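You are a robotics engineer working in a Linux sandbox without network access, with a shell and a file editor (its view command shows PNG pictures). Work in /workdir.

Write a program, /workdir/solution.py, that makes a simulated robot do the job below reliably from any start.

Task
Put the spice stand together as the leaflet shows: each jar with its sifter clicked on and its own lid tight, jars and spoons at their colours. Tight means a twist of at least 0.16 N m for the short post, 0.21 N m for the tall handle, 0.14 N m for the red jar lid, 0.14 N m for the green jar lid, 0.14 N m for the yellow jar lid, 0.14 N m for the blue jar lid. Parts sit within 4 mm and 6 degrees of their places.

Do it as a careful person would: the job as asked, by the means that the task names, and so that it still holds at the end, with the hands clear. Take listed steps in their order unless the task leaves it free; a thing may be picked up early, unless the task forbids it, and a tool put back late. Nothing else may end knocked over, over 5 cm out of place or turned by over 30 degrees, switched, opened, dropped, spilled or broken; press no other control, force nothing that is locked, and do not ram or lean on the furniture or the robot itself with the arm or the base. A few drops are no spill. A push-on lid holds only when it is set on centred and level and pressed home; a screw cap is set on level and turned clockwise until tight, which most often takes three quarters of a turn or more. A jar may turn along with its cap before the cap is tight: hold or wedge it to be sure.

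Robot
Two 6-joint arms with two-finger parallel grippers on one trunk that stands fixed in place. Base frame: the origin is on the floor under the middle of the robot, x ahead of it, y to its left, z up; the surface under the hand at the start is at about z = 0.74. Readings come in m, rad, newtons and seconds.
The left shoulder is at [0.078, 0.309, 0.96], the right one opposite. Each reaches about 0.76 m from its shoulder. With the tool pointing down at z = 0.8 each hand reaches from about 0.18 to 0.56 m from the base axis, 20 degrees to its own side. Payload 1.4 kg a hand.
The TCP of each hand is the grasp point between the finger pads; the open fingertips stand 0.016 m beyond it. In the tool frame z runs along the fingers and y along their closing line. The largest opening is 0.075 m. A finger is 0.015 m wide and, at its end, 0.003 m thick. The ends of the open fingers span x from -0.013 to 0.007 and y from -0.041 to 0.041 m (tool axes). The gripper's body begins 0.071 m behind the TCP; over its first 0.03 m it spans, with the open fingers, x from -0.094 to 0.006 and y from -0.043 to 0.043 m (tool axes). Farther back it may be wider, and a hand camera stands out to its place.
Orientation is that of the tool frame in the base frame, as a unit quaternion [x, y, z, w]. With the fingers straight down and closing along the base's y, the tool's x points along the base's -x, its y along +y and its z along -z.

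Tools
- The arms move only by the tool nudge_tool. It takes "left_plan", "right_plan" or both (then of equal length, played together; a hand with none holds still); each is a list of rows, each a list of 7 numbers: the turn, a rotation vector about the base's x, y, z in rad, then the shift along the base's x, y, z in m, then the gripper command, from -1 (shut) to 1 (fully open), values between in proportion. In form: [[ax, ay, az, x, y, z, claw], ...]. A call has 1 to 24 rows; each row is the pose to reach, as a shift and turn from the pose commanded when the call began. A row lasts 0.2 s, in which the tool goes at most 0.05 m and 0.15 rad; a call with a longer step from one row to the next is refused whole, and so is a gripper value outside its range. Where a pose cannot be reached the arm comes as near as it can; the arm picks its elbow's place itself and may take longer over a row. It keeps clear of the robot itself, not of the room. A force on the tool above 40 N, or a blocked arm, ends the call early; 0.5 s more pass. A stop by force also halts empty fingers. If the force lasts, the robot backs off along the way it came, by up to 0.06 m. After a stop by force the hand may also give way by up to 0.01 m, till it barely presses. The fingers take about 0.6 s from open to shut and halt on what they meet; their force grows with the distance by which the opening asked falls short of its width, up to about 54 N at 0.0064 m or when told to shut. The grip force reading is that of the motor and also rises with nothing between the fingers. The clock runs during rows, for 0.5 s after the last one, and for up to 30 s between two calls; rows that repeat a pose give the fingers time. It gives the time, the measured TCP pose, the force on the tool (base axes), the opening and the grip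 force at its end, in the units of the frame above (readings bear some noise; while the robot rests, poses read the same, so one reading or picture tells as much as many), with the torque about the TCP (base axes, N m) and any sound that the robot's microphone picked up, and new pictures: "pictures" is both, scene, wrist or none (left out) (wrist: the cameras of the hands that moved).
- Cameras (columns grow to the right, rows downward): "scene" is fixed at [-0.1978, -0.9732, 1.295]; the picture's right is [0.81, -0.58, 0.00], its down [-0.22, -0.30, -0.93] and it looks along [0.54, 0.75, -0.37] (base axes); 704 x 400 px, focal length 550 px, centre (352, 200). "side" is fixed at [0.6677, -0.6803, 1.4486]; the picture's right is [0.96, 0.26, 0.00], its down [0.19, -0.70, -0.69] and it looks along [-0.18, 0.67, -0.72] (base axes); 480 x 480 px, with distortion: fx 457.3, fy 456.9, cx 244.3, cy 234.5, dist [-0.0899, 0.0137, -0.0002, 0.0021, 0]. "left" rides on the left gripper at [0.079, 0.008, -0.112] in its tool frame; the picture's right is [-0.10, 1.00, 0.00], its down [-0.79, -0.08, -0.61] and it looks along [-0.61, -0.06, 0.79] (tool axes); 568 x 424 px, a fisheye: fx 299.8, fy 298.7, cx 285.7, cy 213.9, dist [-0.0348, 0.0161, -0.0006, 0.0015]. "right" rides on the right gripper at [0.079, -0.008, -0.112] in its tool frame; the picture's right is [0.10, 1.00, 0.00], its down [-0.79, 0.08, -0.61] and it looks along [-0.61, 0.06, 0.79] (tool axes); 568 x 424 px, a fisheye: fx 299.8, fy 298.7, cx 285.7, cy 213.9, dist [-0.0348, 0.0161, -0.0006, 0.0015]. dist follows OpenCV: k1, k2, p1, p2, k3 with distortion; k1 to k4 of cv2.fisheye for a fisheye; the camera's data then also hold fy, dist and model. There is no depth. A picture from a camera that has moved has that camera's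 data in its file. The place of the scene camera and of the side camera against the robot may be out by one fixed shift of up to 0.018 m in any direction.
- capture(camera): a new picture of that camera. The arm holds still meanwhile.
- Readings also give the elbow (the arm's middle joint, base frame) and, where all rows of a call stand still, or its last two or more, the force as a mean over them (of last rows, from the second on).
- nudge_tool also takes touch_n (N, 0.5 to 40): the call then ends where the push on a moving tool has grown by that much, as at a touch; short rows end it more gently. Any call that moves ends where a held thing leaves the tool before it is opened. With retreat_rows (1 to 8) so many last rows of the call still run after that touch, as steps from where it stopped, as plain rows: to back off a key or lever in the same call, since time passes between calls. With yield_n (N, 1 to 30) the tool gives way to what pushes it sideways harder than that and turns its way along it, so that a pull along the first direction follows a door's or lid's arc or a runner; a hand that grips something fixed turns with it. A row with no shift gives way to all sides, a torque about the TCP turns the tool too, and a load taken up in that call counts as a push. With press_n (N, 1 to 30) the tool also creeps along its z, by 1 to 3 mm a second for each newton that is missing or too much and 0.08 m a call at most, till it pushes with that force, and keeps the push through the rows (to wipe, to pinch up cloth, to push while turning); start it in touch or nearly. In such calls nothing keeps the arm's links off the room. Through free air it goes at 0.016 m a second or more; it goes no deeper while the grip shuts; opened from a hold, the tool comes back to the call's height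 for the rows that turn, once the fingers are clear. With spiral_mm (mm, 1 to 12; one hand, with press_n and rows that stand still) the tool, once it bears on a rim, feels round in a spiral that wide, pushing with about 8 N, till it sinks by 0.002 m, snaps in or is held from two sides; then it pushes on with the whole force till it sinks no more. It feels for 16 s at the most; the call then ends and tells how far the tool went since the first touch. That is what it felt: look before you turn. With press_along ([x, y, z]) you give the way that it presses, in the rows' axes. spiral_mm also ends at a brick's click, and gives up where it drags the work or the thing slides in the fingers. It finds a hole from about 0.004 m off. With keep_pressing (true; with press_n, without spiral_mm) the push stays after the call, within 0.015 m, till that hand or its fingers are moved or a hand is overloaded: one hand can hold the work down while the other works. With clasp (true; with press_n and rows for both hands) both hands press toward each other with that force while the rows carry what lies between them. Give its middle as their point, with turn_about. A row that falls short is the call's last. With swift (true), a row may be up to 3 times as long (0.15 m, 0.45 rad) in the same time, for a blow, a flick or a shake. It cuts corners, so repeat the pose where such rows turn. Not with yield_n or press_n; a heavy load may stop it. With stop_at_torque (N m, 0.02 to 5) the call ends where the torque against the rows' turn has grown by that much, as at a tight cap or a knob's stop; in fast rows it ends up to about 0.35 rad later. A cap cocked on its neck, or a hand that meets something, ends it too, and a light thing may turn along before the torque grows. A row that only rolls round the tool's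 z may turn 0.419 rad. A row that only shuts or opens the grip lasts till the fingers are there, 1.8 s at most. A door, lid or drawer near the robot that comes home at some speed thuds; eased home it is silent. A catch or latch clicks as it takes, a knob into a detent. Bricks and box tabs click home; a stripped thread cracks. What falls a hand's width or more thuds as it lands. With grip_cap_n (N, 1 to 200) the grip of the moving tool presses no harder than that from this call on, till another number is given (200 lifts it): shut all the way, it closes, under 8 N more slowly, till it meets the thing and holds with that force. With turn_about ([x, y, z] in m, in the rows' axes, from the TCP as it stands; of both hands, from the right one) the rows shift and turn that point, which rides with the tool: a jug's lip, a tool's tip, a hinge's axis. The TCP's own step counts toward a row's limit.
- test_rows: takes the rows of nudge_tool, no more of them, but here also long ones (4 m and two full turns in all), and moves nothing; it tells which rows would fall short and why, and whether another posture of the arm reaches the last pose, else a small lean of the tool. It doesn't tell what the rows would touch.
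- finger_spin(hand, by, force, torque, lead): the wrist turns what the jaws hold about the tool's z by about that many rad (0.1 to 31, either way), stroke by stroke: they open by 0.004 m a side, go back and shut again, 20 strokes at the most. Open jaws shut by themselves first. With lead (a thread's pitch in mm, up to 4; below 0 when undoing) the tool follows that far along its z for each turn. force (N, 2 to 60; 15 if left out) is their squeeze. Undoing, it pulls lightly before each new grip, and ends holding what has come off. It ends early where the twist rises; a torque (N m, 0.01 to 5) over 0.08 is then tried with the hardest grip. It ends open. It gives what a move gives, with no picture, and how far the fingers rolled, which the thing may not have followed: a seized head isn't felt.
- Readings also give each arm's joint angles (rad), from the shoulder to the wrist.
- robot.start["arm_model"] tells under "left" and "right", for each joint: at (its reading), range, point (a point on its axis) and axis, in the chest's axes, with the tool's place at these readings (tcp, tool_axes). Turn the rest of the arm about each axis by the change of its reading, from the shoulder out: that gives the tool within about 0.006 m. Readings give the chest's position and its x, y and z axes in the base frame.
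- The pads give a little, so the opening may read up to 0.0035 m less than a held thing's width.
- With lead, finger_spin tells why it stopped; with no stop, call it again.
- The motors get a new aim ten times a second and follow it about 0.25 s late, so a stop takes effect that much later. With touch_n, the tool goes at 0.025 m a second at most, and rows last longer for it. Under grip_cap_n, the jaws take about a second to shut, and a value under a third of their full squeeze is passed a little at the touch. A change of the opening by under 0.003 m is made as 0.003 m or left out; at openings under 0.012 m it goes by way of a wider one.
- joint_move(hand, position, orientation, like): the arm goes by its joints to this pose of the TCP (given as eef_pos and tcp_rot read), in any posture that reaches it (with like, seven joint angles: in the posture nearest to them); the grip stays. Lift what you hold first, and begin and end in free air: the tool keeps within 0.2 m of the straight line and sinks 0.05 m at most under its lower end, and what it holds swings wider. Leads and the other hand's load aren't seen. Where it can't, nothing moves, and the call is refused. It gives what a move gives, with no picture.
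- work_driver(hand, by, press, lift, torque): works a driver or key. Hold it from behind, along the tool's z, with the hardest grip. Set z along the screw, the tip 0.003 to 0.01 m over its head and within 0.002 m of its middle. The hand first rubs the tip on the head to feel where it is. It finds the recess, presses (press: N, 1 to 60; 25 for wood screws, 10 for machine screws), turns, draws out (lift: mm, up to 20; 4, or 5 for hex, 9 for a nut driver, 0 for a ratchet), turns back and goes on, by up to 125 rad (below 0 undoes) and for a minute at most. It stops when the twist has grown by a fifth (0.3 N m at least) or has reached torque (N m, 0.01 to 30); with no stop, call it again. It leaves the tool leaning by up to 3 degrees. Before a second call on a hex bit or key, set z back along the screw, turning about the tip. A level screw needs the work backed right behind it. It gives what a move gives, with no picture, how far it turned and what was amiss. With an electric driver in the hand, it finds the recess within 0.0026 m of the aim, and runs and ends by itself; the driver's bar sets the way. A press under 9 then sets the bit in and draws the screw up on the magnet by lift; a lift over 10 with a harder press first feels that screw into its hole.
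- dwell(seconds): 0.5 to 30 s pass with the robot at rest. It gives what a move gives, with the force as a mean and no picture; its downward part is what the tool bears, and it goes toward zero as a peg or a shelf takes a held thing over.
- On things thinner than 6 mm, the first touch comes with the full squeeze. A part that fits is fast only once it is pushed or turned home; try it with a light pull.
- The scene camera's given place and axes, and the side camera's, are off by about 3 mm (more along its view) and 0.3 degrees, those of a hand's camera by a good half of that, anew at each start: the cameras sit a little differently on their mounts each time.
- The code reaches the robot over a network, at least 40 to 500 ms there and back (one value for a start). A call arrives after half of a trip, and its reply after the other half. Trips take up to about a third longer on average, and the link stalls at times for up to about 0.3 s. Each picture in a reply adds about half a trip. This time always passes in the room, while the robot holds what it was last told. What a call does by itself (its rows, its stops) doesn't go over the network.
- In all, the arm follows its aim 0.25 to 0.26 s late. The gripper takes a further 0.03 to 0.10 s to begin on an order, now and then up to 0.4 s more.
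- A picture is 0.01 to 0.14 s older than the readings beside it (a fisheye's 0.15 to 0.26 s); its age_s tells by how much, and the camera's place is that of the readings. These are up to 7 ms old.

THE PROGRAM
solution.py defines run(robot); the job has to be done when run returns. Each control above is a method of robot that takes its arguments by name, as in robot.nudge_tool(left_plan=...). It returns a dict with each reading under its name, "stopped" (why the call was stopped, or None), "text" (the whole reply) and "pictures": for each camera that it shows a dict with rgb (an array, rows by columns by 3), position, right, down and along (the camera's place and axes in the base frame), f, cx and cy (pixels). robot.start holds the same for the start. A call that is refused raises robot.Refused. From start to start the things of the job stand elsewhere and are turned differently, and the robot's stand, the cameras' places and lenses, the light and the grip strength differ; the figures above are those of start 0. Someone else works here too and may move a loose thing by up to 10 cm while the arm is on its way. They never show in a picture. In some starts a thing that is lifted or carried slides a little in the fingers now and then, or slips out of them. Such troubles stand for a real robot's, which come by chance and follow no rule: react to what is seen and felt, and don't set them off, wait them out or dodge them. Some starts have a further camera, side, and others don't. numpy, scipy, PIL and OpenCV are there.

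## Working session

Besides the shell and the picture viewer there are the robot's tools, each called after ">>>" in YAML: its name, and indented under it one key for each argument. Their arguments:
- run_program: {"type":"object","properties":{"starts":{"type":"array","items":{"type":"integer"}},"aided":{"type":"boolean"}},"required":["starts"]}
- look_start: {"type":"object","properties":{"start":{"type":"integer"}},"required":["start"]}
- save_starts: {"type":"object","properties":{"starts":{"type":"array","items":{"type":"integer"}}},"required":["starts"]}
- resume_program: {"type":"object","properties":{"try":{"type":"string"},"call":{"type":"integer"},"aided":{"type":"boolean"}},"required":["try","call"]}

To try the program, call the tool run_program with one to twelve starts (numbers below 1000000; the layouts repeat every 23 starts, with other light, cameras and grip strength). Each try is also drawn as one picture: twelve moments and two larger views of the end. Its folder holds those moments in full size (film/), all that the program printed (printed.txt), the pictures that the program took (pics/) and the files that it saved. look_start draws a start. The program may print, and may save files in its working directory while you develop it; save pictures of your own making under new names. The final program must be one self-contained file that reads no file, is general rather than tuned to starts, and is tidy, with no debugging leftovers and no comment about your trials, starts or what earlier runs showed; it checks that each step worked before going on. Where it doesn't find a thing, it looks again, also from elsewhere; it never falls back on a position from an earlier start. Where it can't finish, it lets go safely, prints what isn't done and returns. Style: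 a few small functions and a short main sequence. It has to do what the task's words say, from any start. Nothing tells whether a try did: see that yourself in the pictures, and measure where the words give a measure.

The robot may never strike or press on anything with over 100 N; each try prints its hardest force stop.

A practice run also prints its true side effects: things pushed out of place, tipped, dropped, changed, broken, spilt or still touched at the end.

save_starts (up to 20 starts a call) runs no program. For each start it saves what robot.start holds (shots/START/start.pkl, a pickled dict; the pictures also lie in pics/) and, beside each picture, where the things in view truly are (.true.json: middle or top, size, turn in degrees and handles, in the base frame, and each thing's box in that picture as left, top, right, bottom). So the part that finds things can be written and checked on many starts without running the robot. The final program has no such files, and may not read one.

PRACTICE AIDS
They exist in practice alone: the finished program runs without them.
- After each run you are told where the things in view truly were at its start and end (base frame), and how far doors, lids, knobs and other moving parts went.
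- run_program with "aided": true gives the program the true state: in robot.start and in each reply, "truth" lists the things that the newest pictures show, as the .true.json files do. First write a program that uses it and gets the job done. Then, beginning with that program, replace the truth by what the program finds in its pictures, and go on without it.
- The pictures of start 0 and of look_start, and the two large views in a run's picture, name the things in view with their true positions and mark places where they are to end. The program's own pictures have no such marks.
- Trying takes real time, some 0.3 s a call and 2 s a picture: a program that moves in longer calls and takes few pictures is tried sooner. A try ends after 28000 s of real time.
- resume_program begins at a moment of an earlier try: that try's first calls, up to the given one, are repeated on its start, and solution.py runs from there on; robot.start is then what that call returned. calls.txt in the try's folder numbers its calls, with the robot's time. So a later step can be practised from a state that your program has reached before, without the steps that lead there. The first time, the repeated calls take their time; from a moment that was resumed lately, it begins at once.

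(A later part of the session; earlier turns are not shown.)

```bash
cd /workdir; ls -la . src dev; wc -l src/*.py; cat build.py
```

```text
.:
total 52
drwxr-xr-x  8 agent agent 4096 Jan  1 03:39 .
drwxr-xr-x 22 root  root  4096 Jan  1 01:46 ..
-rw-r--r--  1 agent agent  319 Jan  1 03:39 build.py
drwxr-xr-x  3 agent agent 4096 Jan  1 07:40 dev
drwxr-xr-x  2 agent agent 4096 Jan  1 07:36 pics
drwxr-xr-x 37 agent agent 4096 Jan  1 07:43 runs
drwxr-xr-x 42 agent agent 4096 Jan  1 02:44 shots
-rw-r--r--  1 agent agent 1260 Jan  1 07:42 solution.py
drwxr-xr-x  2 agent agent 4096 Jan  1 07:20 src
drwxr-xr-x  3 agent agent 4096 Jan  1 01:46 start0
-rw-r--r--  1 agent agent  429 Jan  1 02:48 tools_truth.py

dev:
total 373816
drwxr-xr-x 3 agent agent      4096 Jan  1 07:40 .
drwxr-xr-x 8 agent agent      4096 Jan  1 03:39 ..
-rw-r--r-- 1 agent agent 191238473 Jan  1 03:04 D0.pkl
-rw-r--r-- 1 agent agent 191324312 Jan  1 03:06 D1.pkl
drwxr-xr-x 2 agent agent      4096 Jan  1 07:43 __pycache__
-rw-r--r-- 1 agent agent      3420 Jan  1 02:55 core.py
-rw-r--r-- 1 agent agent       447 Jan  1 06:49 ed.py
-rw-r--r-- 1 agent agent      1705 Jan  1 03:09 exp.py
-rw-r--r-- 1 agent agent      6338 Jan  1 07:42 hook.py
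-rw-r--r-- 1 agent agent      1053 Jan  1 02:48 kin.py
-rw-r--r-- 1 agent agent      1084 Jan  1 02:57 logger.py
-rw-r--r-- 1 agent agent      1231 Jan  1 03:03 measure0.py
-rw-r--r-- 1 agent agent      3993 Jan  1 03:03 measure1.py
-rw-r--r-- 1 agent agent      2227 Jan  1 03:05 measure2.py
-rw-r--r-- 1 agent agent      2005 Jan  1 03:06 measure3.py
-rw-r--r-- 1 agent agent      1162 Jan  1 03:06 p1.pkl
-rw-r--r-- 1 agent agent       533 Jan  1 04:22 sheet.py
-rw-r--r-- 1 agent agent     72928 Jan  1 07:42 sol.py
-rw-r--r-- 1 agent agent       824 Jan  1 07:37 t_all.py
-rw-r--r-- 1 agent agent      1268 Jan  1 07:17 t_cache.py
-rw-r--r-- 1 agent agent      2597 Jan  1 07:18 t_find.py
-rw-r--r-- 1 agent agent      1525 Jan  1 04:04 t_map.py
-rw-r--r-- 1 agent agent      2375 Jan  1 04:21 t_plan.py
-rw-r--r-- 1 agent agent      1122 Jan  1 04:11 t_servo.py
-rw-r--r-- 1 agent agent       973 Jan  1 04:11 t_servo2.py
-rw-r--r-- 1 agent agent       510 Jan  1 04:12 t_servo3.py
-rw-r--r-- 1 agent agent       699 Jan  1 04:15 t_servo4.py
-rw-r--r-- 1 agent agent      1477 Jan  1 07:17 t_shade.py
-rw-r--r-- 1 agent agent      1666 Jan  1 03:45 t_shape.py
-rw-r--r-- 1 agent agent       728 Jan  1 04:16 t_shelf.py
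-rw-r--r-- 1 agent agent       517 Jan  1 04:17 t_shelf2.py
-rw-r--r-- 1 agent agent       935 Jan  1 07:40 t_top.py
-rw-r--r-- 1 agent agent      1118 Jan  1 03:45 t_wood.py
-rw-r--r-- 1 agent agent      1962 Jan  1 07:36 t_wood2.py
-rw-r--r-- 1 agent agent      4861 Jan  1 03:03 vis0.py

src:
total 96
drwxr-xr-x 2 agent agent  4096 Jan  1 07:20 .
drwxr-xr-x 8 agent agent  4096 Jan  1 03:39 ..
-rw-r--r-- 1 agent agent  4539 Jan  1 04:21 a_geometry.py
-rw-r--r-- 1 agent agent 10153 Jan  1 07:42 b_parts.py
-rw-r--r-- 1 agent agent  8787 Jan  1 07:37 c_vision.py
-rw-r--r-- 1 agent agent 13749 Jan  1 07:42 d_scene.py
-rw-r--r-- 1 agent agent  6407 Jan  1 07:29 e_arm.py
-rw-r--r-- 1 agent agent 15794 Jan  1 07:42 f_plan.py
-rw-r--r-- 1 agent agent 10379 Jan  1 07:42 g_hands.py
-rw-r--r-- 1 agent agent  3120 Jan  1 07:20 h_job.py
  137 src/a_geometry.py
  190 src/b_parts.py
  158 src/c_vision.py
  260 src/d_scene.py
  143 src/e_arm.py
  269 src/f_plan.py
  208 src/g_hands.py
   64 src/h_job.py
 1429 total
import glob,sys
text=''.join(open(f).read() for f in sorted(glob.glob('/workdir/src/[a-z]_*.py')))
open('/workdir/dev/sol.py','w').write(text)
if len(sys.argv)>1:
    open('/workdir/solution.py','w').write(text+('' if sys.argv[1]=='final' else '\n\n'+open('/workdir/dev/hook.py').read()+'\n'+open(sys.argv[1]).read()))
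```

```bash
cd /workdir; cat src/a_geometry.py src/b_parts.py
```

```text
"""Puts the spice stand together: post, plate, handle, jars, sifters, lids, spoons."""
from collections import namedtuple
from functools import cache

import cv2
import numpy as np
from scipy.spatial import ConvexHull
from scipy.spatial.transform import Rotation

# ---------------------------------------------------------------- geometry

X, Y, Z = np.eye(3)
TABLE = 0.74
MM = 0.001


def norm(v):
    return np.linalg.norm(v, axis=-1)


def unit(v):
    return v / np.maximum(norm(v), 1e-12)[..., None]


def turn(v):
    v = np.asarray(v, float)
    return Rotation.from_rotvec(v.reshape(-1, 3)).as_matrix().reshape(v.shape[:-1] + (3, 3))


def rotvec(R):
    return Rotation.from_matrix(R[..., :3, :3]).as_rotvec()


def frame(R=np.eye(3), p=np.zeros(3)):
    T = np.zeros(np.broadcast_shapes(np.shape(R)[:-2], np.shape(p)[:-1]) + (4, 4))
    T[..., :3, :3], T[..., :3, 3], T[..., 3, 3] = R, p, 1
    return T


def about(axis, angle):
    return frame(turn(np.multiply.outer(angle, axis)))


def shift(p):
    return frame(p=p)


def twist(v):
    return frame(turn(v[:3]), v[3:6])


def inv(T):
    return np.linalg.inv(T)


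def apply(T, points):
    return points @ np.swapaxes(T[..., :3, :3], -1, -2) + (T[:3, 3] if T.ndim == 2 else T[..., None, :3, 3])


def polar(radius, angle):
    return np.stack([radius * np.cos(angle), radius * np.sin(angle), 0 * radius * angle], -1)


def circle(n):
    return np.arange(n) * 2 * np.pi / n


def adjoint(T):
    """Maps a small turn and shift in the frame T to the same motion in the base frame."""
    R = T[:3, :3]
    return np.block([[R, np.zeros((3, 3))], [np.cross(T[:3, 3], R.T).T, R]])


def tool_pose(p, yaw=0.0, pitch=0.0, roll=0.0):
    """The tool at p, leaning by pitch from straight down toward the heading yaw."""
    return shift(p) @ about(Z, yaw) @ about(Y, np.pi - pitch) @ about(Z, roll)


# ---------------------------------------------------------------- kinematics

LIMITS = np.array([[-2.58, 3.01], [-1.53, 2.05], [0.035, 3.05], [-1.535, 1.535], [0.035, 3.10], [-2.06, 2.06]])


def shoulder(side):
    return np.array([0.06, 0.3 * side, 0.96])


def links(side, q):
    """The frames of the six joints and of the tool, for one or many sets of joint angles."""
    steps = [shift(shoulder(side)) @ about(Z, -side * q[..., 0]),
             shift(0.02 * X) @ about(Y, q[..., 1]),
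             shift(0.264 * Z) @ about(Y, q[..., 2] - np.pi / 2),
             shift([0.245, 0, 0.06]) @ about(Y, q[..., 3] - np.pi / 2),
             shift(-0.074 * Z) @ about(X, side * (q[..., 4] - np.pi / 2)),
             about(Z, side * q[..., 5]),
             about(Y, np.pi) @ shift([0.044, 0, 0.1663])]
    for k in range(1, 7):
        steps[k] = steps[k - 1] @ steps[k]
    return steps


def fk(side, q):
    return links(side, q)[-1]


def screws(side, q):
    """The motion (turn, then shift of the base origin) that each joint gives the tool."""
    chain = links(side, q)
    axes = np.array([T[:3, :3] @ axis for T, axis in zip(chain, (-side * Z, Y, Y, Y, side * X, side * Z))])
    return np.hstack([axes, np.cross([T[:3, 3] for T in chain[:6]], axes)]).T


def jacobian(side, q, point):
    S = screws(side, q)
    return S[3:] + np.cross(S[:3].T, point).T


def ik(side, T):
    """Joint angles for one or many tool poses, and how far (rad) they keep from any limit."""
    x, z = T[..., :3, 0], T[..., :3, 2]
    hub = T[..., :3, 3] - 0.044 * x - 0.1663 * z - shoulder(side)
    heading = np.arctan2(hub[..., 1], hub[..., 0])
    out, across = polar(1, heading), polar(1, heading + np.pi / 2)
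    pitch = np.arctan2((z * out).sum(-1), -z[..., 2])
    swing = np.arcsin(np.clip((z * across).sum(-1), -1, 1))
    unrolled = -np.cos(pitch)[..., None] * out - np.sin(pitch)[..., None] * Z
    roll = np.arctan2((np.cross(unrolled, x) * z).sum(-1), (unrolled * x).sum(-1))
    r = norm(hub[..., :2]) - 0.02 - 0.074 * np.sin(pitch)
    h = hub[..., 2] + 0.074 * np.cos(pitch)
    upper, fore, crook = 0.264, np.hypot(0.245, 0.06), np.arctan2(0.06, 0.245)
    stretch = (r * r + h * h - upper ** 2 - fore ** 2) / (2 * upper * fore)
    bend = np.arccos(np.clip(stretch, -1, 1))
    lift = np.arctan2(r, h) - np.arctan2(fore * np.sin(bend), upper + fore * np.cos(bend))
    q = np.stack([-side * heading, lift, bend + crook, np.pi - pitch - lift - bend - crook,
                  np.pi / 2 + side * swing, -side * roll], -1)
    spare = np.minimum(q - LIMITS[:, 0], LIMITS[:, 1] - q).min(-1)
    return q, np.minimum(spare, np.where(stretch < 1, 0.4 * bend, 1 - stretch))


# ---------------------------------------------------------------- the parts

COLOURS = ("green", "yellow", "blue", "red")
SHADES = COLOURS + ("white", "wood", "lit", "steel")
BASE_TOP, POST_TOP, PLATE_TOP, SOCKET_TOP, JAR_TOP = 16 * MM, 40 * MM, 8 * MM, 22 * MM, 91 * MM
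HOLE_RADIUS = 24.5 * MM
HOLES = dict(zip(COLOURS, polar(50 * MM, circle(4) + np.pi / 4)))
SOCKETS = dict(zip(COLOURS, polar(67 * MM, circle(4))))
SPOONS = {"green": (105, 14.5), "yellow": (100, 12), "blue": (96, 9.5), "red": (112, 18)}


def profiles(kind, colour):
    """A part as turned solids: where each stands, and its corners as (radius, height, shade of the next face)."""
    here = np.eye(4)
    if kind == "base":
        return [(here, [(0, 0, None), (81.8, 0, None), (81.8, 16, "white"), (0, 16, None)]),
                (here, [(3.9, 16, "steel"), (3.9, 28, "steel"), (0, 28, None)])]
    if kind == "post":
        return [(here, [(0, 0, "steel"), (4.2, 0, "wood"), (13.4, 0, "wood"), (13.4, 40, "wood"), (0, 40, None)]),
                (here, [(3.9, 40, "steel"), (3.9, 60, "steel"), (0, 60, None)])]
    if kind == "handle":
        corners = [(4.2, 0), (11, 0), (11, 14), (7.5, 27), (7.3, 65), (15, 77), (15, 91), (11, 97), (0, 97)]
        return [(here, [(0, 0, "steel")] + [(r, z, "wood") for r, z in corners])]
    if kind == "plate":
        solids = [(here, [(0, 0, None), (81.7, 0, "white"), (81.7, 8, "white"), (0, 8, None)])]
        for c in COLOURS:
            solids += [(shift(HOLES[c]), [(31, 8, None), (30, 8, c), (25.3, 8, None), (24.5, 8, None)]),
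                       (shift(SOCKETS[c]), [(11, 8, None), (9.7, 8, c), (9.7, 22, c), (0, 22, None)])]
        return solids
    if kind == "jar":
        spice = "lit" if colour == "blue" else colour
        return [(here, [(23, 0, "glass"), (23, 70, "glass"), (18, 78, "glass"), (18, 91, None)]),
                (here, [(23, 19, colour), (23, 25.2, "lit"), (23, 49.9, colour), (23, 60.1, None), (23, 61, None)]),
                (here, [(21.3, 61, spice), (21.3, 68.7, spice), (13.7, 76, spice), (13.7, 80.8, spice), (0, 80.8, None)])]
    if kind == "spoon":
        length, r = SPOONS[colour]
        bowl = [(r * np.sin(a), -r * np.cos(a), colour) for a in np.linspace(0, np.pi / 2, 4)] + [(0, 0, None)]
        return [(here, [(0, 0, colour), (5.25, 0, colour), (5.25, 68, colour), (4, 77, None)]),
                (shift([4.5 * MM, 0, (length - r) * MM]) @ about(Y, np.pi / 2), bowl)]
    r, h, shade = (18.5, 8.7, "white") if kind == "sifter" else (22.9, 20.6, colour)
    return [(here, [(0, 0, shade), (r, 0, shade), (r, h, shade), (0, h, None)])]


class Shape:
    """The edges that a part can show, and the cylinders that it fills."""

    def __init__(self, kind, colour):
        rims, flanks, rods = [], [], []
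        for T, corners in profiles(kind, colour):
            rz = np.array([c[:2] for c in corners], float) * MM
            run = unit(np.diff(rz, axis=0))
            normal = run[:, ::-1] * [1, -1]
            for k, (_, _, shade) in enumerate(corners[:-1]):
                (r0, z0), (r1, z1) = rz[k], rz[k + 1]
                if z1 > z0:
                    rods.append([*apply(T, z0 * Z), *T[:3, 2], z1 - z0, max(r0, r1), min(r0, r1) * (shade != "glass")])
                if shade not in SHADES:
                    continue
                count = int(np.ceil((z1 - z0) / (4 * MM)))
                for r, z in rz[k] + np.outer(np.arange(count) + 0.5, rz[k + 1] - rz[k]) / max(count, 1):
                    flanks += [[*apply(T, z * Z), *T[:3, 2], r, *normal[k], s, SHADES.index(shade)] for s in (1, -1)]
                for end, other in ((k, k - 1), (k + 1, k + 1)):
                    if rz[end, 0] == 0 or not 0 <= other < len(run):
                        continue
                    inward = run[k] * (k - other)
                    painted = shade not in ("lit", corners[other][2])
                    if painted or inward @ normal[other] < 0:
                        out = polar(1, circle(max(12, int(rz[end, 0] / (0.7 * MM))))) @ T[:3, :3].T
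                        P, own, next_to, into = (out * a + T[:3, 2] * b for a, b in
                                                 (rz[end], normal[k], normal[other], inward))
                        rims.append(np.c_[P + T[:3, 3], np.cross(out, T[:3, 2]), into,
                                          np.full(len(out), SHADES.index(shade)), own, next_to,
                                          np.full(len(out), painted)])
        self.rims, self.flanks, self.rods = np.vstack(rims), np.array(flanks), np.array(rods)
        self.skin = np.vstack([apply(T, polar(r * MM, circle(max(6, int(r / 3)))) + z * MM * Z)
                               for T, corners in profiles(kind, colour) for r, z, _ in corners if r])

    def outline(self, eye):
        """Rows of point, tangent, inward direction and shade for the edges that face this eye."""
        sight = unit(eye - self.rims[:, :3])
        own, other = (sight * self.rims[:, 10:13]).sum(1), (sight * self.rims[:, 13:16]).sum(1)
        rims = self.rims[(own > 0.12) & ((other < 0) | (self.rims[:, 16] > 0)), :10]
        centre, axis = self.flanks[:, :3], self.flanks[:, 3:6]
        r, nr, nz, sign, shade = self.flanks[:, 6:].T[..., None]
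        height = ((eye - centre) * axis).sum(1)[:, None]
        toward = eye - centre - height * axis
        cos = (r - nz / nr * height) / np.maximum(norm(toward), 1e-6)[:, None]
        out = unit(toward) * cos + np.cross(axis, unit(toward)) * sign * np.sqrt(np.maximum(1 - cos ** 2, 0))
        flanks = np.c_[centre + r * out, nr * axis - nz * out, -nr * out - nz * axis, shade]
        return np.vstack([rims, flanks[np.abs(cos[:, 0]) < 0.9]])


class Part:
    """One thing of the job. Its frame has z along its axis and the origin at its foot."""

    def __init__(self, kind, colour=None):
        self.kind, self.colour = kind, colour
        self.name = f"{colour} {kind}" if colour else kind
        self.shape = Shape(kind, colour)
        rods = self.shape.rods
        ends = np.vstack([rods[:, :3], rods[:, :3] + rods[:, 3:6] * rods[:, 6:7]])
        self.height = SPOONS[colour][0] * MM if kind == "spoon" else ends[:, 2].max()
        self.radius = rods[:, 7].max()
        self.reach = norm(self.shape.skin - self.height / 2 * Z).max()
        self.round, self.long = kind not in ("plate", "spoon"), kind in ("post", "handle", "spoon")
        self.parent, self.local, self.slot = None, np.eye(4), None
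        self.lost, self.done = True, False

    @property
    def found(self):
        return not self.lost and getattr(self.parent, "found", True)

    @property
    def pose(self):
        return self.parent.pose @ self.local

    @property
    def middle(self):
        return apply(self.pose, self.height / 2 * Z)

    @property
    def lying(self):
        return self.pose[2, 2] < 0.7

    def rest(self, lying):
        """Its pose when it rests on a surface with its middle over the origin."""
        if not lying:
            return np.eye(4)
        if self.kind == "spoon":
            length, r = SPOONS[self.colour]
            foot, slope = 5 * MM, (r - 9.5) / (length - r)
        else:
            foot, slope = {"post": (13.5 * MM, 0), "handle": (11 * MM, 0.052)}[self.kind]
        return shift([self.height / 2, 0, foot]) @ about(Y, slope - np.pi / 2)

    def rods(self, pose=None):
        pose = self.pose if pose is None else pose
        rods = self.shape.rods
        return np.c_[apply(pose, rods[:, :3]), rods[:, 3:6] @ pose[:3, :3].T, rods[:, 6:]]

    def distance(self, points):
        """How far the points keep from this part."""
        local = apply(inv(self.pose), points)
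        nearest = np.full(points.shape[:-1], np.inf)
        for k, rod in enumerate(self.shape.rods):
            along = (local - rod[:3]) @ rod[3:6]
            side = np.sqrt(np.maximum(((local - rod[:3]) ** 2).sum(-1) - along ** 2, 0)) - rod[7]
            if self.kind == "plate" and k == 0:
                side = np.maximum(side, HOLE_RADIUS - norm(np.abs(local[..., :2]) - HOLES["green"][:2]))
            end = np.abs(along - rod[6] / 2) - rod[6] / 2
            outside = np.hypot(np.maximum(side, 0), np.maximum(end, 0))
            nearest = np.minimum(nearest, outside + np.minimum(np.maximum(side, end), 0))
        return nearest


# ---------------------------------------------------------------- the hand

def finger_balls():
    """One finger as balls (x, y, z, radius), its pad lying in the plane y = 0."""
    levels, width, thick = (-62, -52, -45, -35, -20, 0, 16), (102, 102, 78, 57, 39, 20, 6), (26, 26, 20, 16, 10, 6, 3)
    balls = []
    for z in (14.5, 11, 6.5, 1, -6, -14, -23, -33, -44, -58):
        r, far = np.interp(z, levels, thick) / 2, np.interp(z, levels, width)
        balls += [(x, r, z, r) for x in np.linspace(6 - r, r - far, 3 if z > 5 else 4 if z > -10 else 5)]
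    return np.array(balls) * MM


FINGER = finger_balls()
BODY = np.array([(x, y, -78, 15) for x in (-6, -31, -57, -82) for y in (-31, 0, 31)]
                + [(-44, 0, z, 35) for z in (-108, -140)]) * MM


def hand_balls(side, gap):
    """Fingers, body and, last, the camera on its stick, as balls in the tool frame, for one or many openings."""
    camera = [(x, 8 * side, -122, 7) for x in (0, 14, 28, 42, 56, 70)] + [(87, 9 * side, -122, 19)]
    balls = np.vstack([FINGER, FINGER * [1, -1, 1, 1], BODY, np.array(camera) * MM])
    travel = np.repeat([0.5, -0.5, 0], [len(FINGER), len(FINGER), len(BODY) + len(camera)])
    return balls + np.multiply.outer(gap, np.outer(travel, [0, 1, 0, 0]))


def arm_balls(side, q, gap):
    """Centres and radii of hand, wrist and forearm, with a margin that grows away from the TCP."""
    chain, hand = links(side, q), hand_balls(side, gap)
    elbow, wrist, knuckle = (chain[k][..., :3, 3] for k in (2, 3, 4))
    limb = np.stack([knuckle, wrist, 0.75 * wrist + 0.25 * elbow, (wrist + elbow) / 2], -2)
    shut = hand_balls(side, 0)
    radii = np.r_[shut[:, 3] + 0.03 * np.maximum(norm(shut[:, :3]) - 0.02, 0), np.full(4, 0.04)]
    return np.concatenate([apply(chain[6], hand[..., :3]), limb], -2), radii
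```

```bash
cd /workdir; cat src/c_vision.py src/d_scene.py
```

```text
# ---------------------------------------------------------------- pictures

def soft(x):
    return np.clip(np.maximum(0.5 + x, 0.15 + 0.1 * x), 0, 1)


def shade_maps(rgb):
    """How well each pixel fits each of the SHADES, from 0 to 255."""
    r, g, b = cv2.split(np.log(cv2.GaussianBlur(rgb.astype(np.float32), (0, 0), 0.8) + 8))
    warm, deep, lit = r - g, g - b, soft((np.maximum(np.maximum(r, g), b) - 3.7) / 0.4)
    maps = [soft((0.11 - warm) / 0.1) * soft((deep - 0.3) / 0.15),
            soft((deep - 2.5 * warm - 0.25) / 0.3) * soft((warm - 0.06) / 0.1),
            soft((-0.15 - deep) / 0.25),
            soft((warm - 0.62) / 0.2),
            soft((0.17 - np.abs(warm)) / 0.1) * soft((0.28 - np.abs(deep)) / 0.15),
            soft((0.2 - np.abs(warm - 0.34)) / 0.08) * soft((deep - 0.33) / 0.15) * soft((0.6 - deep + 2.5 * warm) / 0.3),
            np.ones_like(lit)]
    steel = np.maximum(soft((0.5 - deep) / 0.2), 1 - lit)
    return (np.dstack([shade * lit for shade in maps] + [steel]) * 255).astype(np.uint8)


def lab(rgb):
    return cv2.cvtColor(rgb.astype(np.float32) / 255, cv2.COLOR_RGB2Lab) * np.float32([0.7, 1, 1])


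def edge_maps(rgb):
    """Edge direction as a vector of the doubled angle, less the grain around it: one coarse map and one fine."""
    picture = cv2.GaussianBlur(lab(rgb), (0, 0), 0.8)
    gx, gy = (cv2.Sobel(picture, cv2.CV_32F, dx, 1 - dx, scale=1 / 8) for dx in (1, 0))
    edges = np.dstack([(gx * gx - gy * gy).sum(2), 2 * (gx * gy).sum(2)])
    edges *= 127 / (norm(edges)[..., None] + 3.0)
    edges = np.clip(edges - cv2.blur(edges, (41, 41)), -127, 127)
    return [cv2.GaussianBlur(edges, (0, 0), blur).astype(np.int8) for blur in (2.5, 0.7)]


def hidden(points, eye, rods):
    """Which points have one of the cylinders between them and the eye."""
    reach = norm(eye - points)[:, None]
    sight = (eye - points) / reach
    offset = points[:, None] - rods[:, :3]
    along, climb = (offset * rods[:, 3:6]).sum(-1), sight @ rods[:, 3:6].T + 1e-9
    enter, leave = np.sort([(0.4 * MM - along) / climb, (rods[:, 6] - 0.4 * MM - along) / climb], axis=0)
    enter, leave = np.maximum(enter, 0), np.minimum(leave, reach)
    slope = (offset * sight[:, None]).sum(-1) - along * climb
    t = np.clip(-slope / (1 - climb ** 2 + 1e-9), enter, leave)
    miss = (offset ** 2).sum(-1) - along ** 2 + 2 * t * slope + t * t * (1 - climb ** 2)
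    return ((leave > enter) & (miss < np.maximum(rods[:, 8] - 0.5 * MM, 0) ** 2)).any(1)


class View:
    """A picture of a hand's camera, with the arm as it stood."""

    def __init__(self, arm, picture):
        self.arm, self.q, self.lean, self.gap = arm, arm.q, arm.lean, arm.gap
        axes = Rotation.from_matrix(np.transpose([picture[k] for k in ("right", "down", "along")])).as_matrix()
        self.mount = inv(fk(arm.side, self.q)) @ frame(axes, picture["position"])
        self.focal = np.array([picture["f"], picture["fy"]])
        self.centre = np.array([picture["cx"], picture["cy"]]) - 0.5
        self.lens = [*picture["dist"][::-1], 1]
        self.rgb = picture["rgb"]
        self.size = np.array(self.rgb.shape[1::-1])
        self.shades, self.edges = shade_maps(self.rgb), edge_maps(self.rgb)
        self.place()

    def place(self):
        """Puts the camera where the arm's present calibration has it."""
        self.tool = fk(self.arm.side, self.q + self.arm.slack(self.q, self.lean) @ self.arm.error[:24])
        self.pose = self.tool @ self.mount @ twist(self.arm.error[24:])

    def pixels(self, points):
        seen = (points - self.pose[:3, 3]) @ self.pose[:3, :3]
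        r = norm(seen[..., :2]) + 1e-12
        angle = np.minimum(np.arctan2(r, seen[..., 2]), 1.5)
        return seen[..., :2] * (angle * np.polyval(self.lens, angle ** 2) / r)[..., None] * self.focal + self.centre

    def rays(self, pixels):
        flat, angles = (pixels - self.centre) / self.focal, np.linspace(0, 1.5, 300)
        angle = np.interp(norm(flat), angles * np.polyval(self.lens, angles ** 2), angles)
        return np.c_[unit(flat) * np.sin(angle)[:, None], np.cos(angle)]

    def shows(self, points, rods=()):
        """Which points lie in the picture with neither the hand nor one of the cylinders in front."""
        pixels, eye = self.pixels(points), self.pose[:3, 3]
        ok = ((pixels > 6) & (pixels < self.size - 7)).all(-1) & (norm((pixels - self.centre) / self.focal) < 0.97)
        balls = hand_balls(self.arm.side, self.gap)[:-7]
        centres, sight = apply(self.tool, balls[:, :3]) - eye, points[ok] - eye
        along = np.minimum(unit(sight) @ centres.T, norm(sight)[:, None])
        miss = (centres ** 2).sum(1) - 2 * along * (unit(sight) @ centres.T) + along ** 2
        ok[ok] = ~(miss < (balls[:, 3] * 1.15 + 1.5 * MM) ** 2).any(1)
        if len(rods) and ok.any():
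            ok[ok] = ~hidden(points[ok], eye, rods)
        return ok


class Outline:
    """The edge points of a part, at a supposed pose, as one view would show them."""

    def __init__(self, view, part, pose, others, most=110):
        rows = part.shape.outline(apply(inv(pose), view.pose[:3, 3]))
        shown = view.shows(apply(pose, rows[:, :3]), np.vstack([part.rods(pose), others]))
        self.view, self.share = view, shown.mean()
        rows = rows[shown]
        rows = rows[np.linspace(0, len(rows) - 1, min(most, len(rows))).astype(int)]
        self.rows, points = rows, apply(pose, rows[:, :3])
        self.pixels, self.shade = view.pixels(points), rows[:, 9].astype(int)
        moves = np.stack([view.pixels(points + 1e-5 * axis) - self.pixels for axis in pose[:3, :3].T], -1) * 1e5
        tangent, inward = (np.einsum("mij,mj->mi", moves, rows[:, k:k + 3]) for k in (3, 6))
        normal = unit(tangent[:, ::-1] * [1, -1])
        self.normal = normal * -np.sign((normal * inward).sum(1))[:, None]
        self.slope = np.concatenate([np.cross(rows[:, None, :3], moves), moves], -1)

    def __len__(self):
        return len(self.pixels)

    def match(self, steps, level):
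        """For each small motion of the part and each point, the evidence of an edge with the right shade inside."""
        def index(pixels):
            at = np.clip(pixels + 0.5, 0, self.view.size - 1).astype(int)
            return at[..., 1], at[..., 0]
        pixels = self.pixels + (steps @ self.slope.reshape(-1, 6).T).reshape(len(steps), -1, 2)
        nx, ny = self.normal.T
        edge = self.view.edges[level][index(pixels)]
        inside = self.view.shades[(*index(pixels - (3, 2.2)[level] * self.normal), self.shade)]
        along = edge[..., 0] * (nx * nx - ny * ny) + edge[..., 1] * (2 * nx * ny)
        return (along + 15) * inside / (142 * 255)

    def edges(self, reach=3.0):
        """How far out each edge truly lies (pixels), and which of them were found."""
        steps = np.arange(-reach - 1, reach + 1.1, 0.5)
        grid = (self.pixels[:, None] + self.normal[:, None] * steps[:, None]).astype(np.float32)
        cut = lab(np.clip(cv2.remap(self.view.rgb.astype(np.float32), grid, None, cv2.INTER_CUBIC), 0, 255))
        cut = cv2.GaussianBlur(cut, (7, 1), 1.2)
        rise = norm(cut[:, 2:] - cut[:, :-2])
        before, peak, after = rise[:, :-2], rise[:, 1:-1], rise[:, 2:]
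        at = np.clip(grid[:, 2:-2] - 2.2 * self.normal[:, None] + 0.5, 0, self.view.size - 1).astype(int)
        shade = self.view.shades[at[..., 1], at[..., 0], self.shade[:, None]]
        good = (peak >= before) & (peak >= after) & (peak > 1.0) & (shade > 10)
        best = (good * np.sqrt(peak * (shade + 30.0)) * np.exp(-(steps[2:-2] / reach) ** 2)).argmax(1)
        a, b, c, found = (x[np.arange(len(best)), best] for x in (before, peak, after, good))
        return steps[2:-2][best] + 0.25 * (a - c) / np.minimum(a - 2 * b + c, -1e-6), found


def best_step(outlines, spread, tries=500):
    """The small motion, among those that the covariance allows, that best lays the outlines on the edges."""
    values, vectors = np.linalg.eigh(spread)
    root = vectors * np.sqrt(np.maximum(values, 0))
    total = sum(map(len, outlines))
    swing = np.sqrt(sum(((o.slope @ root) ** 2).sum((0, 1)) for o in outlines) / total) + 1e-6
    random, best = np.random.default_rng(0), np.zeros((1, 6))
    for level, pixels, count, keep in ((0, 99, tries, 8), (0, 3, 150, 6), (1, 1.5, 150, 4), (1, 0.6, 100, 1)):
        if level or swing.max() > 2.5:
            noise = random.normal(size=(count, 6)) * np.minimum(pixels / swing, 1.3 if pixels == 99 else 0.7)
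            best = np.vstack([best, best[np.arange(count) % len(best)] + noise])
            score = sum(o.match(best @ root.T, level).sum(1) for o in outlines)
            best = best[np.argsort(0.006 * total * (best ** 2).sum(1) - score)[:keep]]
    return root @ best[0]


# ---------------------------------------------------------------- what the robot knows

DEG = np.pi / 180
ARM_SPREAD = np.r_[np.array([0.5, 0.7, 0.7, 1.3, 1.4, 3]) * DEG,      # joint offsets
                   np.array([0, 1, 1, 5, 5, 0]) * DEG,                # sag per metre of lever
                   np.array([0.15, 0.1, 0.1, 0.15, 0.2, 0.3]) * DEG,  # backlash
                   np.array([0.1, 0.1, 0.1, 0.2, 0.2, 0.25]) * DEG,   # what differs from posture to posture
                   np.full(3, 0.25 * DEG), np.full(3, 1.5 * MM)]      # the camera on its mount
CLUES = {"base": [("white", 45, BASE_TOP * Z, 3)],      # shade, size of its patch, where it is on the part, tries
         "plate": [("blue", 22, HOLES["blue"] + PLATE_TOP * Z, 6)],
         "lid": [(None, 14, 20 * MM * Z, 4)],
         "sifter": [("white", 11, 9 * MM * Z, 6)],
         "jar": [(None, 16, 55 * MM * Z, 4)],
         "spoon": [(None, 12, 65 * MM * Z, 4)],
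         "handle": [("wood", 14, 48 * MM * Z, 8)],
         "post": [("wood", 11, 25 * MM * Z, 4), ("white", 5, 50 * MM * Z, 5)]}
GRID = np.stack(np.meshgrid(np.arange(0.1, 0.9, 0.004), np.arange(-0.6, 0.6, 0.004), [0], indexing="ij"), -1)[:, :, 0]


def sigma(tilt, yaw, slide, height):
    return np.array([tilt * DEG, tilt * DEG, yaw * DEG, slide * MM, slide * MM, height * MM])


class Table:
    parent, slot = None, slice(0, 6)

    def __init__(self):
        self.local = shift([0.5, 0, TABLE])

    @property
    def pose(self):
        return self.local

    def spot(self, xy, yaw=0.0):
        """The pose on the table top under this point."""
        return self.pose @ shift([*(xy[:2] - self.pose[:2, 3]), 0]) @ about(Z, yaw)


class Scene:
    """The arms' calibration and the poses of all parts, kept by one Kalman filter."""

    def __init__(self, arms):
        self.arms, self.table = arms, Table()
        self.base, self.plate, self.post, self.handle = (Part(k) for k in ("base", "plate", "post", "handle"))
        self.jars, self.lids, self.spoons = ([Part(k, c) for c in COLOURS] for k in ("jar", "lid", "spoon"))
        self.sifters = [Part("sifter") for _ in COLOURS]
        self.all = [self.base, self.plate, *self.lids, *self.jars, *self.spoons, *self.sifters, self.handle, self.post]
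        for k, arm in enumerate(arms):
            arm.slot = slice(6 + 30 * k, 36 + 30 * k)
        for k, part in enumerate(self.all):
            part.slot = slice(66 + 6 * k, 72 + 6 * k)
        self.spread = np.diag(np.r_[sigma(0.05, 1, 10, 2), ARM_SPREAD, ARM_SPREAD, np.zeros(6 * len(self.all))] ** 2)

    @property
    def known(self):
        return [part for part in self.all if part.found]

    def put(self, part, pose, parent, doubt, at=None):
        """Says where a part is and what it rests on or is held by."""
        part.parent, part.local, part.lost = parent, inv(parent.pose) @ pose, False
        self.spread[part.slot] = self.spread[:, part.slot] = 0
        self.loosen(part, doubt, at)

    def loosen(self, part, doubt, at=None):
        """Allows for a motion of the part, given in the frame at."""
        root = adjoint(inv(part.pose) @ (shift(part.middle) if at is None else at)) * doubt
        self.spread[part.slot, part.slot] += root @ root.T

    def influence(self, thing):
        """How the filter's state moves a part or a hand, in the base frame."""
        S = np.zeros((6, len(self.spread)))
        if thing in self.arms:
            S[:, thing.slot][:, :24] = screws(thing.side, thing.q) @ thing.slack(thing.q, thing.lean)
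        elif thing:
            S = self.influence(thing.parent)
            S[:, thing.slot] = adjoint(thing.pose)
        return S

    def seen_from(self, view, part):
        """How the filter's state moves a part against the camera, in the part's frame."""
        S, arm = self.influence(part), view.arm
        S[:, arm.slot] -= np.c_[screws(arm.side, view.q) @ arm.slack(view.q, view.lean), adjoint(view.pose)]
        S = adjoint(inv(part.pose)) @ S
        S[2] *= not part.round
        return S

    def correct(self, H, miss, noise):
        gain = np.linalg.solve(H @ self.spread @ H.T + noise, H @ self.spread).T
        step = gain @ miss
        self.spread -= gain @ H @ self.spread
        self.spread = (self.spread + self.spread.T) / 2
        for arm in self.arms:
            arm.error = arm.error + step[arm.slot]
        for thing in self.known + [self.table]:
            thing.local = thing.local @ twist(step[thing.slot])

    def rods(self, but=None):
        return np.vstack([np.zeros((0, 9))] + [part.rods() for part in self.known if part is not but])

    def measure(self, view, part):
        """Fits one part to a picture. Gives the share of its edges that were found, or None if that tells nothing."""
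        S, others = self.seen_from(view, part), self.rods(but=part)
        spread, step = S @ self.spread @ S.T, np.zeros(6)
        for narrow in (1, 0.2, 0):
            outline = Outline(view, part, part.pose @ twist(step), others)
            if len(outline) < 14:
                return None
            if narrow:
                step = step + best_step([outline], spread * narrow)
        offset, found = outline.edges()
        J = np.einsum("mi,mij->mj", outline.normal, outline.slope)
        miss, sight = offset + J @ step, apply(inv(part.pose), view.pose[:3, 3])
        scale = view.focal[0] / norm(sight) * MM
        shared = np.c_[np.full(len(J), 0.3 + 0.12 * scale), 0.25 * outline.normal, 0.003 * J[:, 3:] @ sight,
                       J @ adjoint(shift(part.height / 2 * Z)) * sigma(0.25, 0.2, 0.12, 0.12)]
        model, trust = J @ spread @ J.T + shared @ shared.T, found * 1.0
        for width in (2.0, 1.2, 0.9, 0.9):
            noise = (0.6 + 0.15 * scale) ** 2 / (trust + 1e-6)
            left = noise * np.linalg.solve(model + np.diag(noise), miss)
            trust = found / (1 + (left / width / (0.8 + 0.15 * scale)) ** 2) ** 2
        support = (trust > 0.3).mean()
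        if support >= 0.5:
            self.correct(J @ S, miss, shared @ shared.T + np.diag(noise))
            view.place()
        elif outline.share < 0.4 or norm(sight) > 0.33:
            return None
        return support

    def absorb(self, view, first=None):
        """Takes in all that a picture shows. Gives, for each part in sight, the share of its edges found."""
        arm = view.arm
        fade, local = arm.fade(view.q), np.arange(arm.slot.start + 18, arm.slot.start + 24)
        self.spread[local] *= fade
        self.spread[:, local] *= fade
        self.spread[local, local] += ARM_SPREAD[18:24] ** 2 * (1.1 - fade ** 2)
        arm.error[18:24] *= fade
        arm.seen_at = view.q
        view.place()
        support = {}
        for part in sorted(self.known, key=lambda p: (p.kind in ("post", "handle", "jar"), p is first)):
            if norm(part.middle - view.pose[:3, 3]) < 0.5:
                share = self.measure(view, part)
                if share is not None:
                    support[part] = share
        return support

    def calibrate(self, views):
        """Finds the joints' offsets from spots that several pictures show alike."""
        sift, features, pairs = cv2.SIFT_create(500, contrastThreshold=0.03), [], []
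        for view in views:
            grey = cv2.cvtColor(view.rgb, cv2.COLOR_RGB2GRAY)
            bright = cv2.erode((cv2.blur(grey, (7, 7)) > 60).astype(np.uint8), np.ones((5, 5)))
            bright[int(0.75 * len(grey)):] = 0
            spots, looks = sift.detectAndCompute(grey, bright)
            if len(spots) > 10:
                rays = view.rays(np.array([s.pt for s in spots]) - 0.25)
                pairs += [(views.index(view), k, *rays[a.queryIdx], *others[a.trainIdx])
                          for k, others, their in features for a, b in cv2.BFMatcher().knnMatch(looks, their, 2)
                          if a.distance < 0.7 * b.distance]
                features.append((views.index(view), rays, looks))
        pairs = np.array(pairs)
        scale = np.tile(ARM_SPREAD * (np.arange(30) // 6 != 3), 2)
        free = np.flatnonzero(scale)

        def misses(x):
            for arm, error in zip(self.arms, (np.eye(60)[:, free] @ x * scale).reshape(2, 30)):
                arm.error = error
            for view in views:
                view.place()
            A, B = np.array([view.pose for view in views])[pairs[:, :2].T.astype(int)]
            a, b = (np.einsum("nij,nj->ni", T[:, :3, :3], pairs[:, k:k + 3]) for T, k in ((A, 2), (B, 5)))
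            line = unit(A[:, :3, 3] - B[:, :3, 3])
            return (np.cross(a, b) * line).sum(1) / np.hypot(norm(np.cross(line, a)), norm(np.cross(line, b)))

        x = np.zeros(len(free))
        for width in (0.06, 0.03, 0.015, 0.008, 0.005, 0.004):
            miss = misses(x)
            J = np.transpose([(misses(x + 0.01 * step) - miss) * 100 for step in np.eye(len(x))])
            weight = 1 / (1 + (miss / width) ** 2) ** 2
            weight *= 60 / weight.sum() / 0.003 ** 2
            spread = np.linalg.inv(J.T * weight @ J + np.eye(len(x)))
            x = x - spread @ (J.T * weight @ miss + x)
        misses(x)
        self.spread[np.ix_(free + 6, free + 6)] = spread * np.outer(scale[free], scale[free])

    def clues(self, part, views, area, shade, size, height, count):
        """The likeliest places for a patch of this shade, in a top view made from all pictures."""
        points = GRID + height * Z
        total, seen = np.zeros((2, *GRID.shape[:2]), np.float32)
        for view in views:
            picture = view.shades[..., SHADES.index(shade)].astype(np.float32) / 255
            if shade == "wood":
                picture = cv2.erode(picture, np.ones((5, 5))) * norm(view.edges[1].astype(np.float32)) / 127
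            free = (view.shades[..., SHADES.index("lit")] > 200).astype(np.uint8)
            free[int(0.62 * len(free)):] = 0
            for other in self.known:
                if other is not part:
                    hull = cv2.convexHull(view.pixels(apply(other.pose, other.shape.skin)).astype(np.int32))
                    cv2.fillConvexPoly(free, hull, 0)
            pixels = view.pixels(points).astype(np.float32)
            free = cv2.remap(cv2.erode(free, np.ones((7, 7))), pixels, None, cv2.INTER_NEAREST)
            weight = (norm(points - view.pose[:3, 3]) / 0.3) ** -3 * free
            total += weight * cv2.remap(picture, pixels, None, cv2.INTER_LINEAR)
            seen += weight
        top = total / (seen + 0.1)
        heat = cv2.GaussianBlur(top, (0, 0), size / 4) - (0.8 + 1 / size) * cv2.GaussianBlur(top, (0, 0), size / 1.8)
        heat[~area], places = -1, []
        for _ in range(count):
            places.append(points.reshape(-1, 3)[heat.argmax()])
            heat[norm(points - places[-1]) < max(2.2 * size, 25) * MM] = -1
        return places

    def rate(self, part, pose, views, doubt):
        """Moves a supposed pose onto the edges of several pictures. Gives the evidence, which has to come
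        from all sides of the part, and the better pose."""
        others = self.rods(but=part)
        outlines = [o for o in (Outline(view, part, pose, others, 40) for view in views) if len(o) > 8]
        if not outlines:
            return 0.0, pose
        root = adjoint(inv(pose) @ shift(apply(pose, part.height / 2 * Z))) * doubt
        root[2] *= not part.round
        step = best_step(outlines, root @ root.T)
        evidence = np.concatenate([o.match(step[None], 1)[0] for o in outlines])
        rows = np.vstack([o.rows for o in outlines])
        sides = (rows[:, 1] > 0) + 2 * np.minimum(rows[:, 2] / part.height * 3, 2).astype(int) * (pose[2, 2] < 0.7)
        counts = np.bincount(sides)
        means = np.maximum(np.bincount(sides, evidence) + 0.3, 0.3) / (counts + 4)
        return np.exp(np.average(np.log(means), weights=np.minimum(counts, 12))), pose @ twist(step)

    def find(self, part, views, area, lying):
        """Searches the pictures for a loose part within an area of the GRID. Gives the evidence for it."""
        rest = shift(12 * MM * Z * (part.kind == "plate")) @ part.rest(lying)
        yaws = circle(12 if lying or not part.round else 1)
        found = []
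        for shade, size, mark, count in CLUES[part.kind]:
            mark = apply(rest, mark)
            height = self.table.pose[2, 3] + mark[2]
            for place in self.clues(part, views, area, shade or part.colour, size, height, count):
                near = sorted((v for v in views if v.shows(place[None] + 0.01 * Z, self.rods(but=part))[0]),
                              key=lambda v: norm(v.pose[:3, 3] - place))[:5]
                slide = 18 if part.kind in ("spoon", "handle") else min(size, 13)
                for yaw in yaws:
                    pose = self.table.spot(place, yaw) @ shift(mark * [-1, -1, 0]) @ rest
                    found.append((*self.rate(part, pose, near[:3], sigma(0, 10, slide, 0)), near))
        for doubt, keep in ((sigma(0, 6, 6, 0), 16), (sigma(0, 3, 2, 0), 8), (sigma(0, 1, 1, 0), 3)):
            doubt = doubt + sigma(3, 0, 0, 2) * (part.kind == "plate")
            found = sorted(found, key=lambda f: -f[0])[:keep]
            found = [(*self.rate(part, self.settled(part, pose), near, doubt), near) for _, pose, near in found]
        evidence, pose, _ = max(found, key=lambda f: f[0])
        return evidence, self.settled(part, pose)

    def settled(self, part, pose):
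        """The nearest pose in which a loose part rests on the table."""
        if part.kind == "plate":
            return pose
        axis = pose[:3, 2]
        spot = self.table.spot(apply(pose, part.height / 2 * Z), np.arctan2(-axis[1], -axis[0]))
        return spot @ part.rest(axis[2] < 0.7)
```

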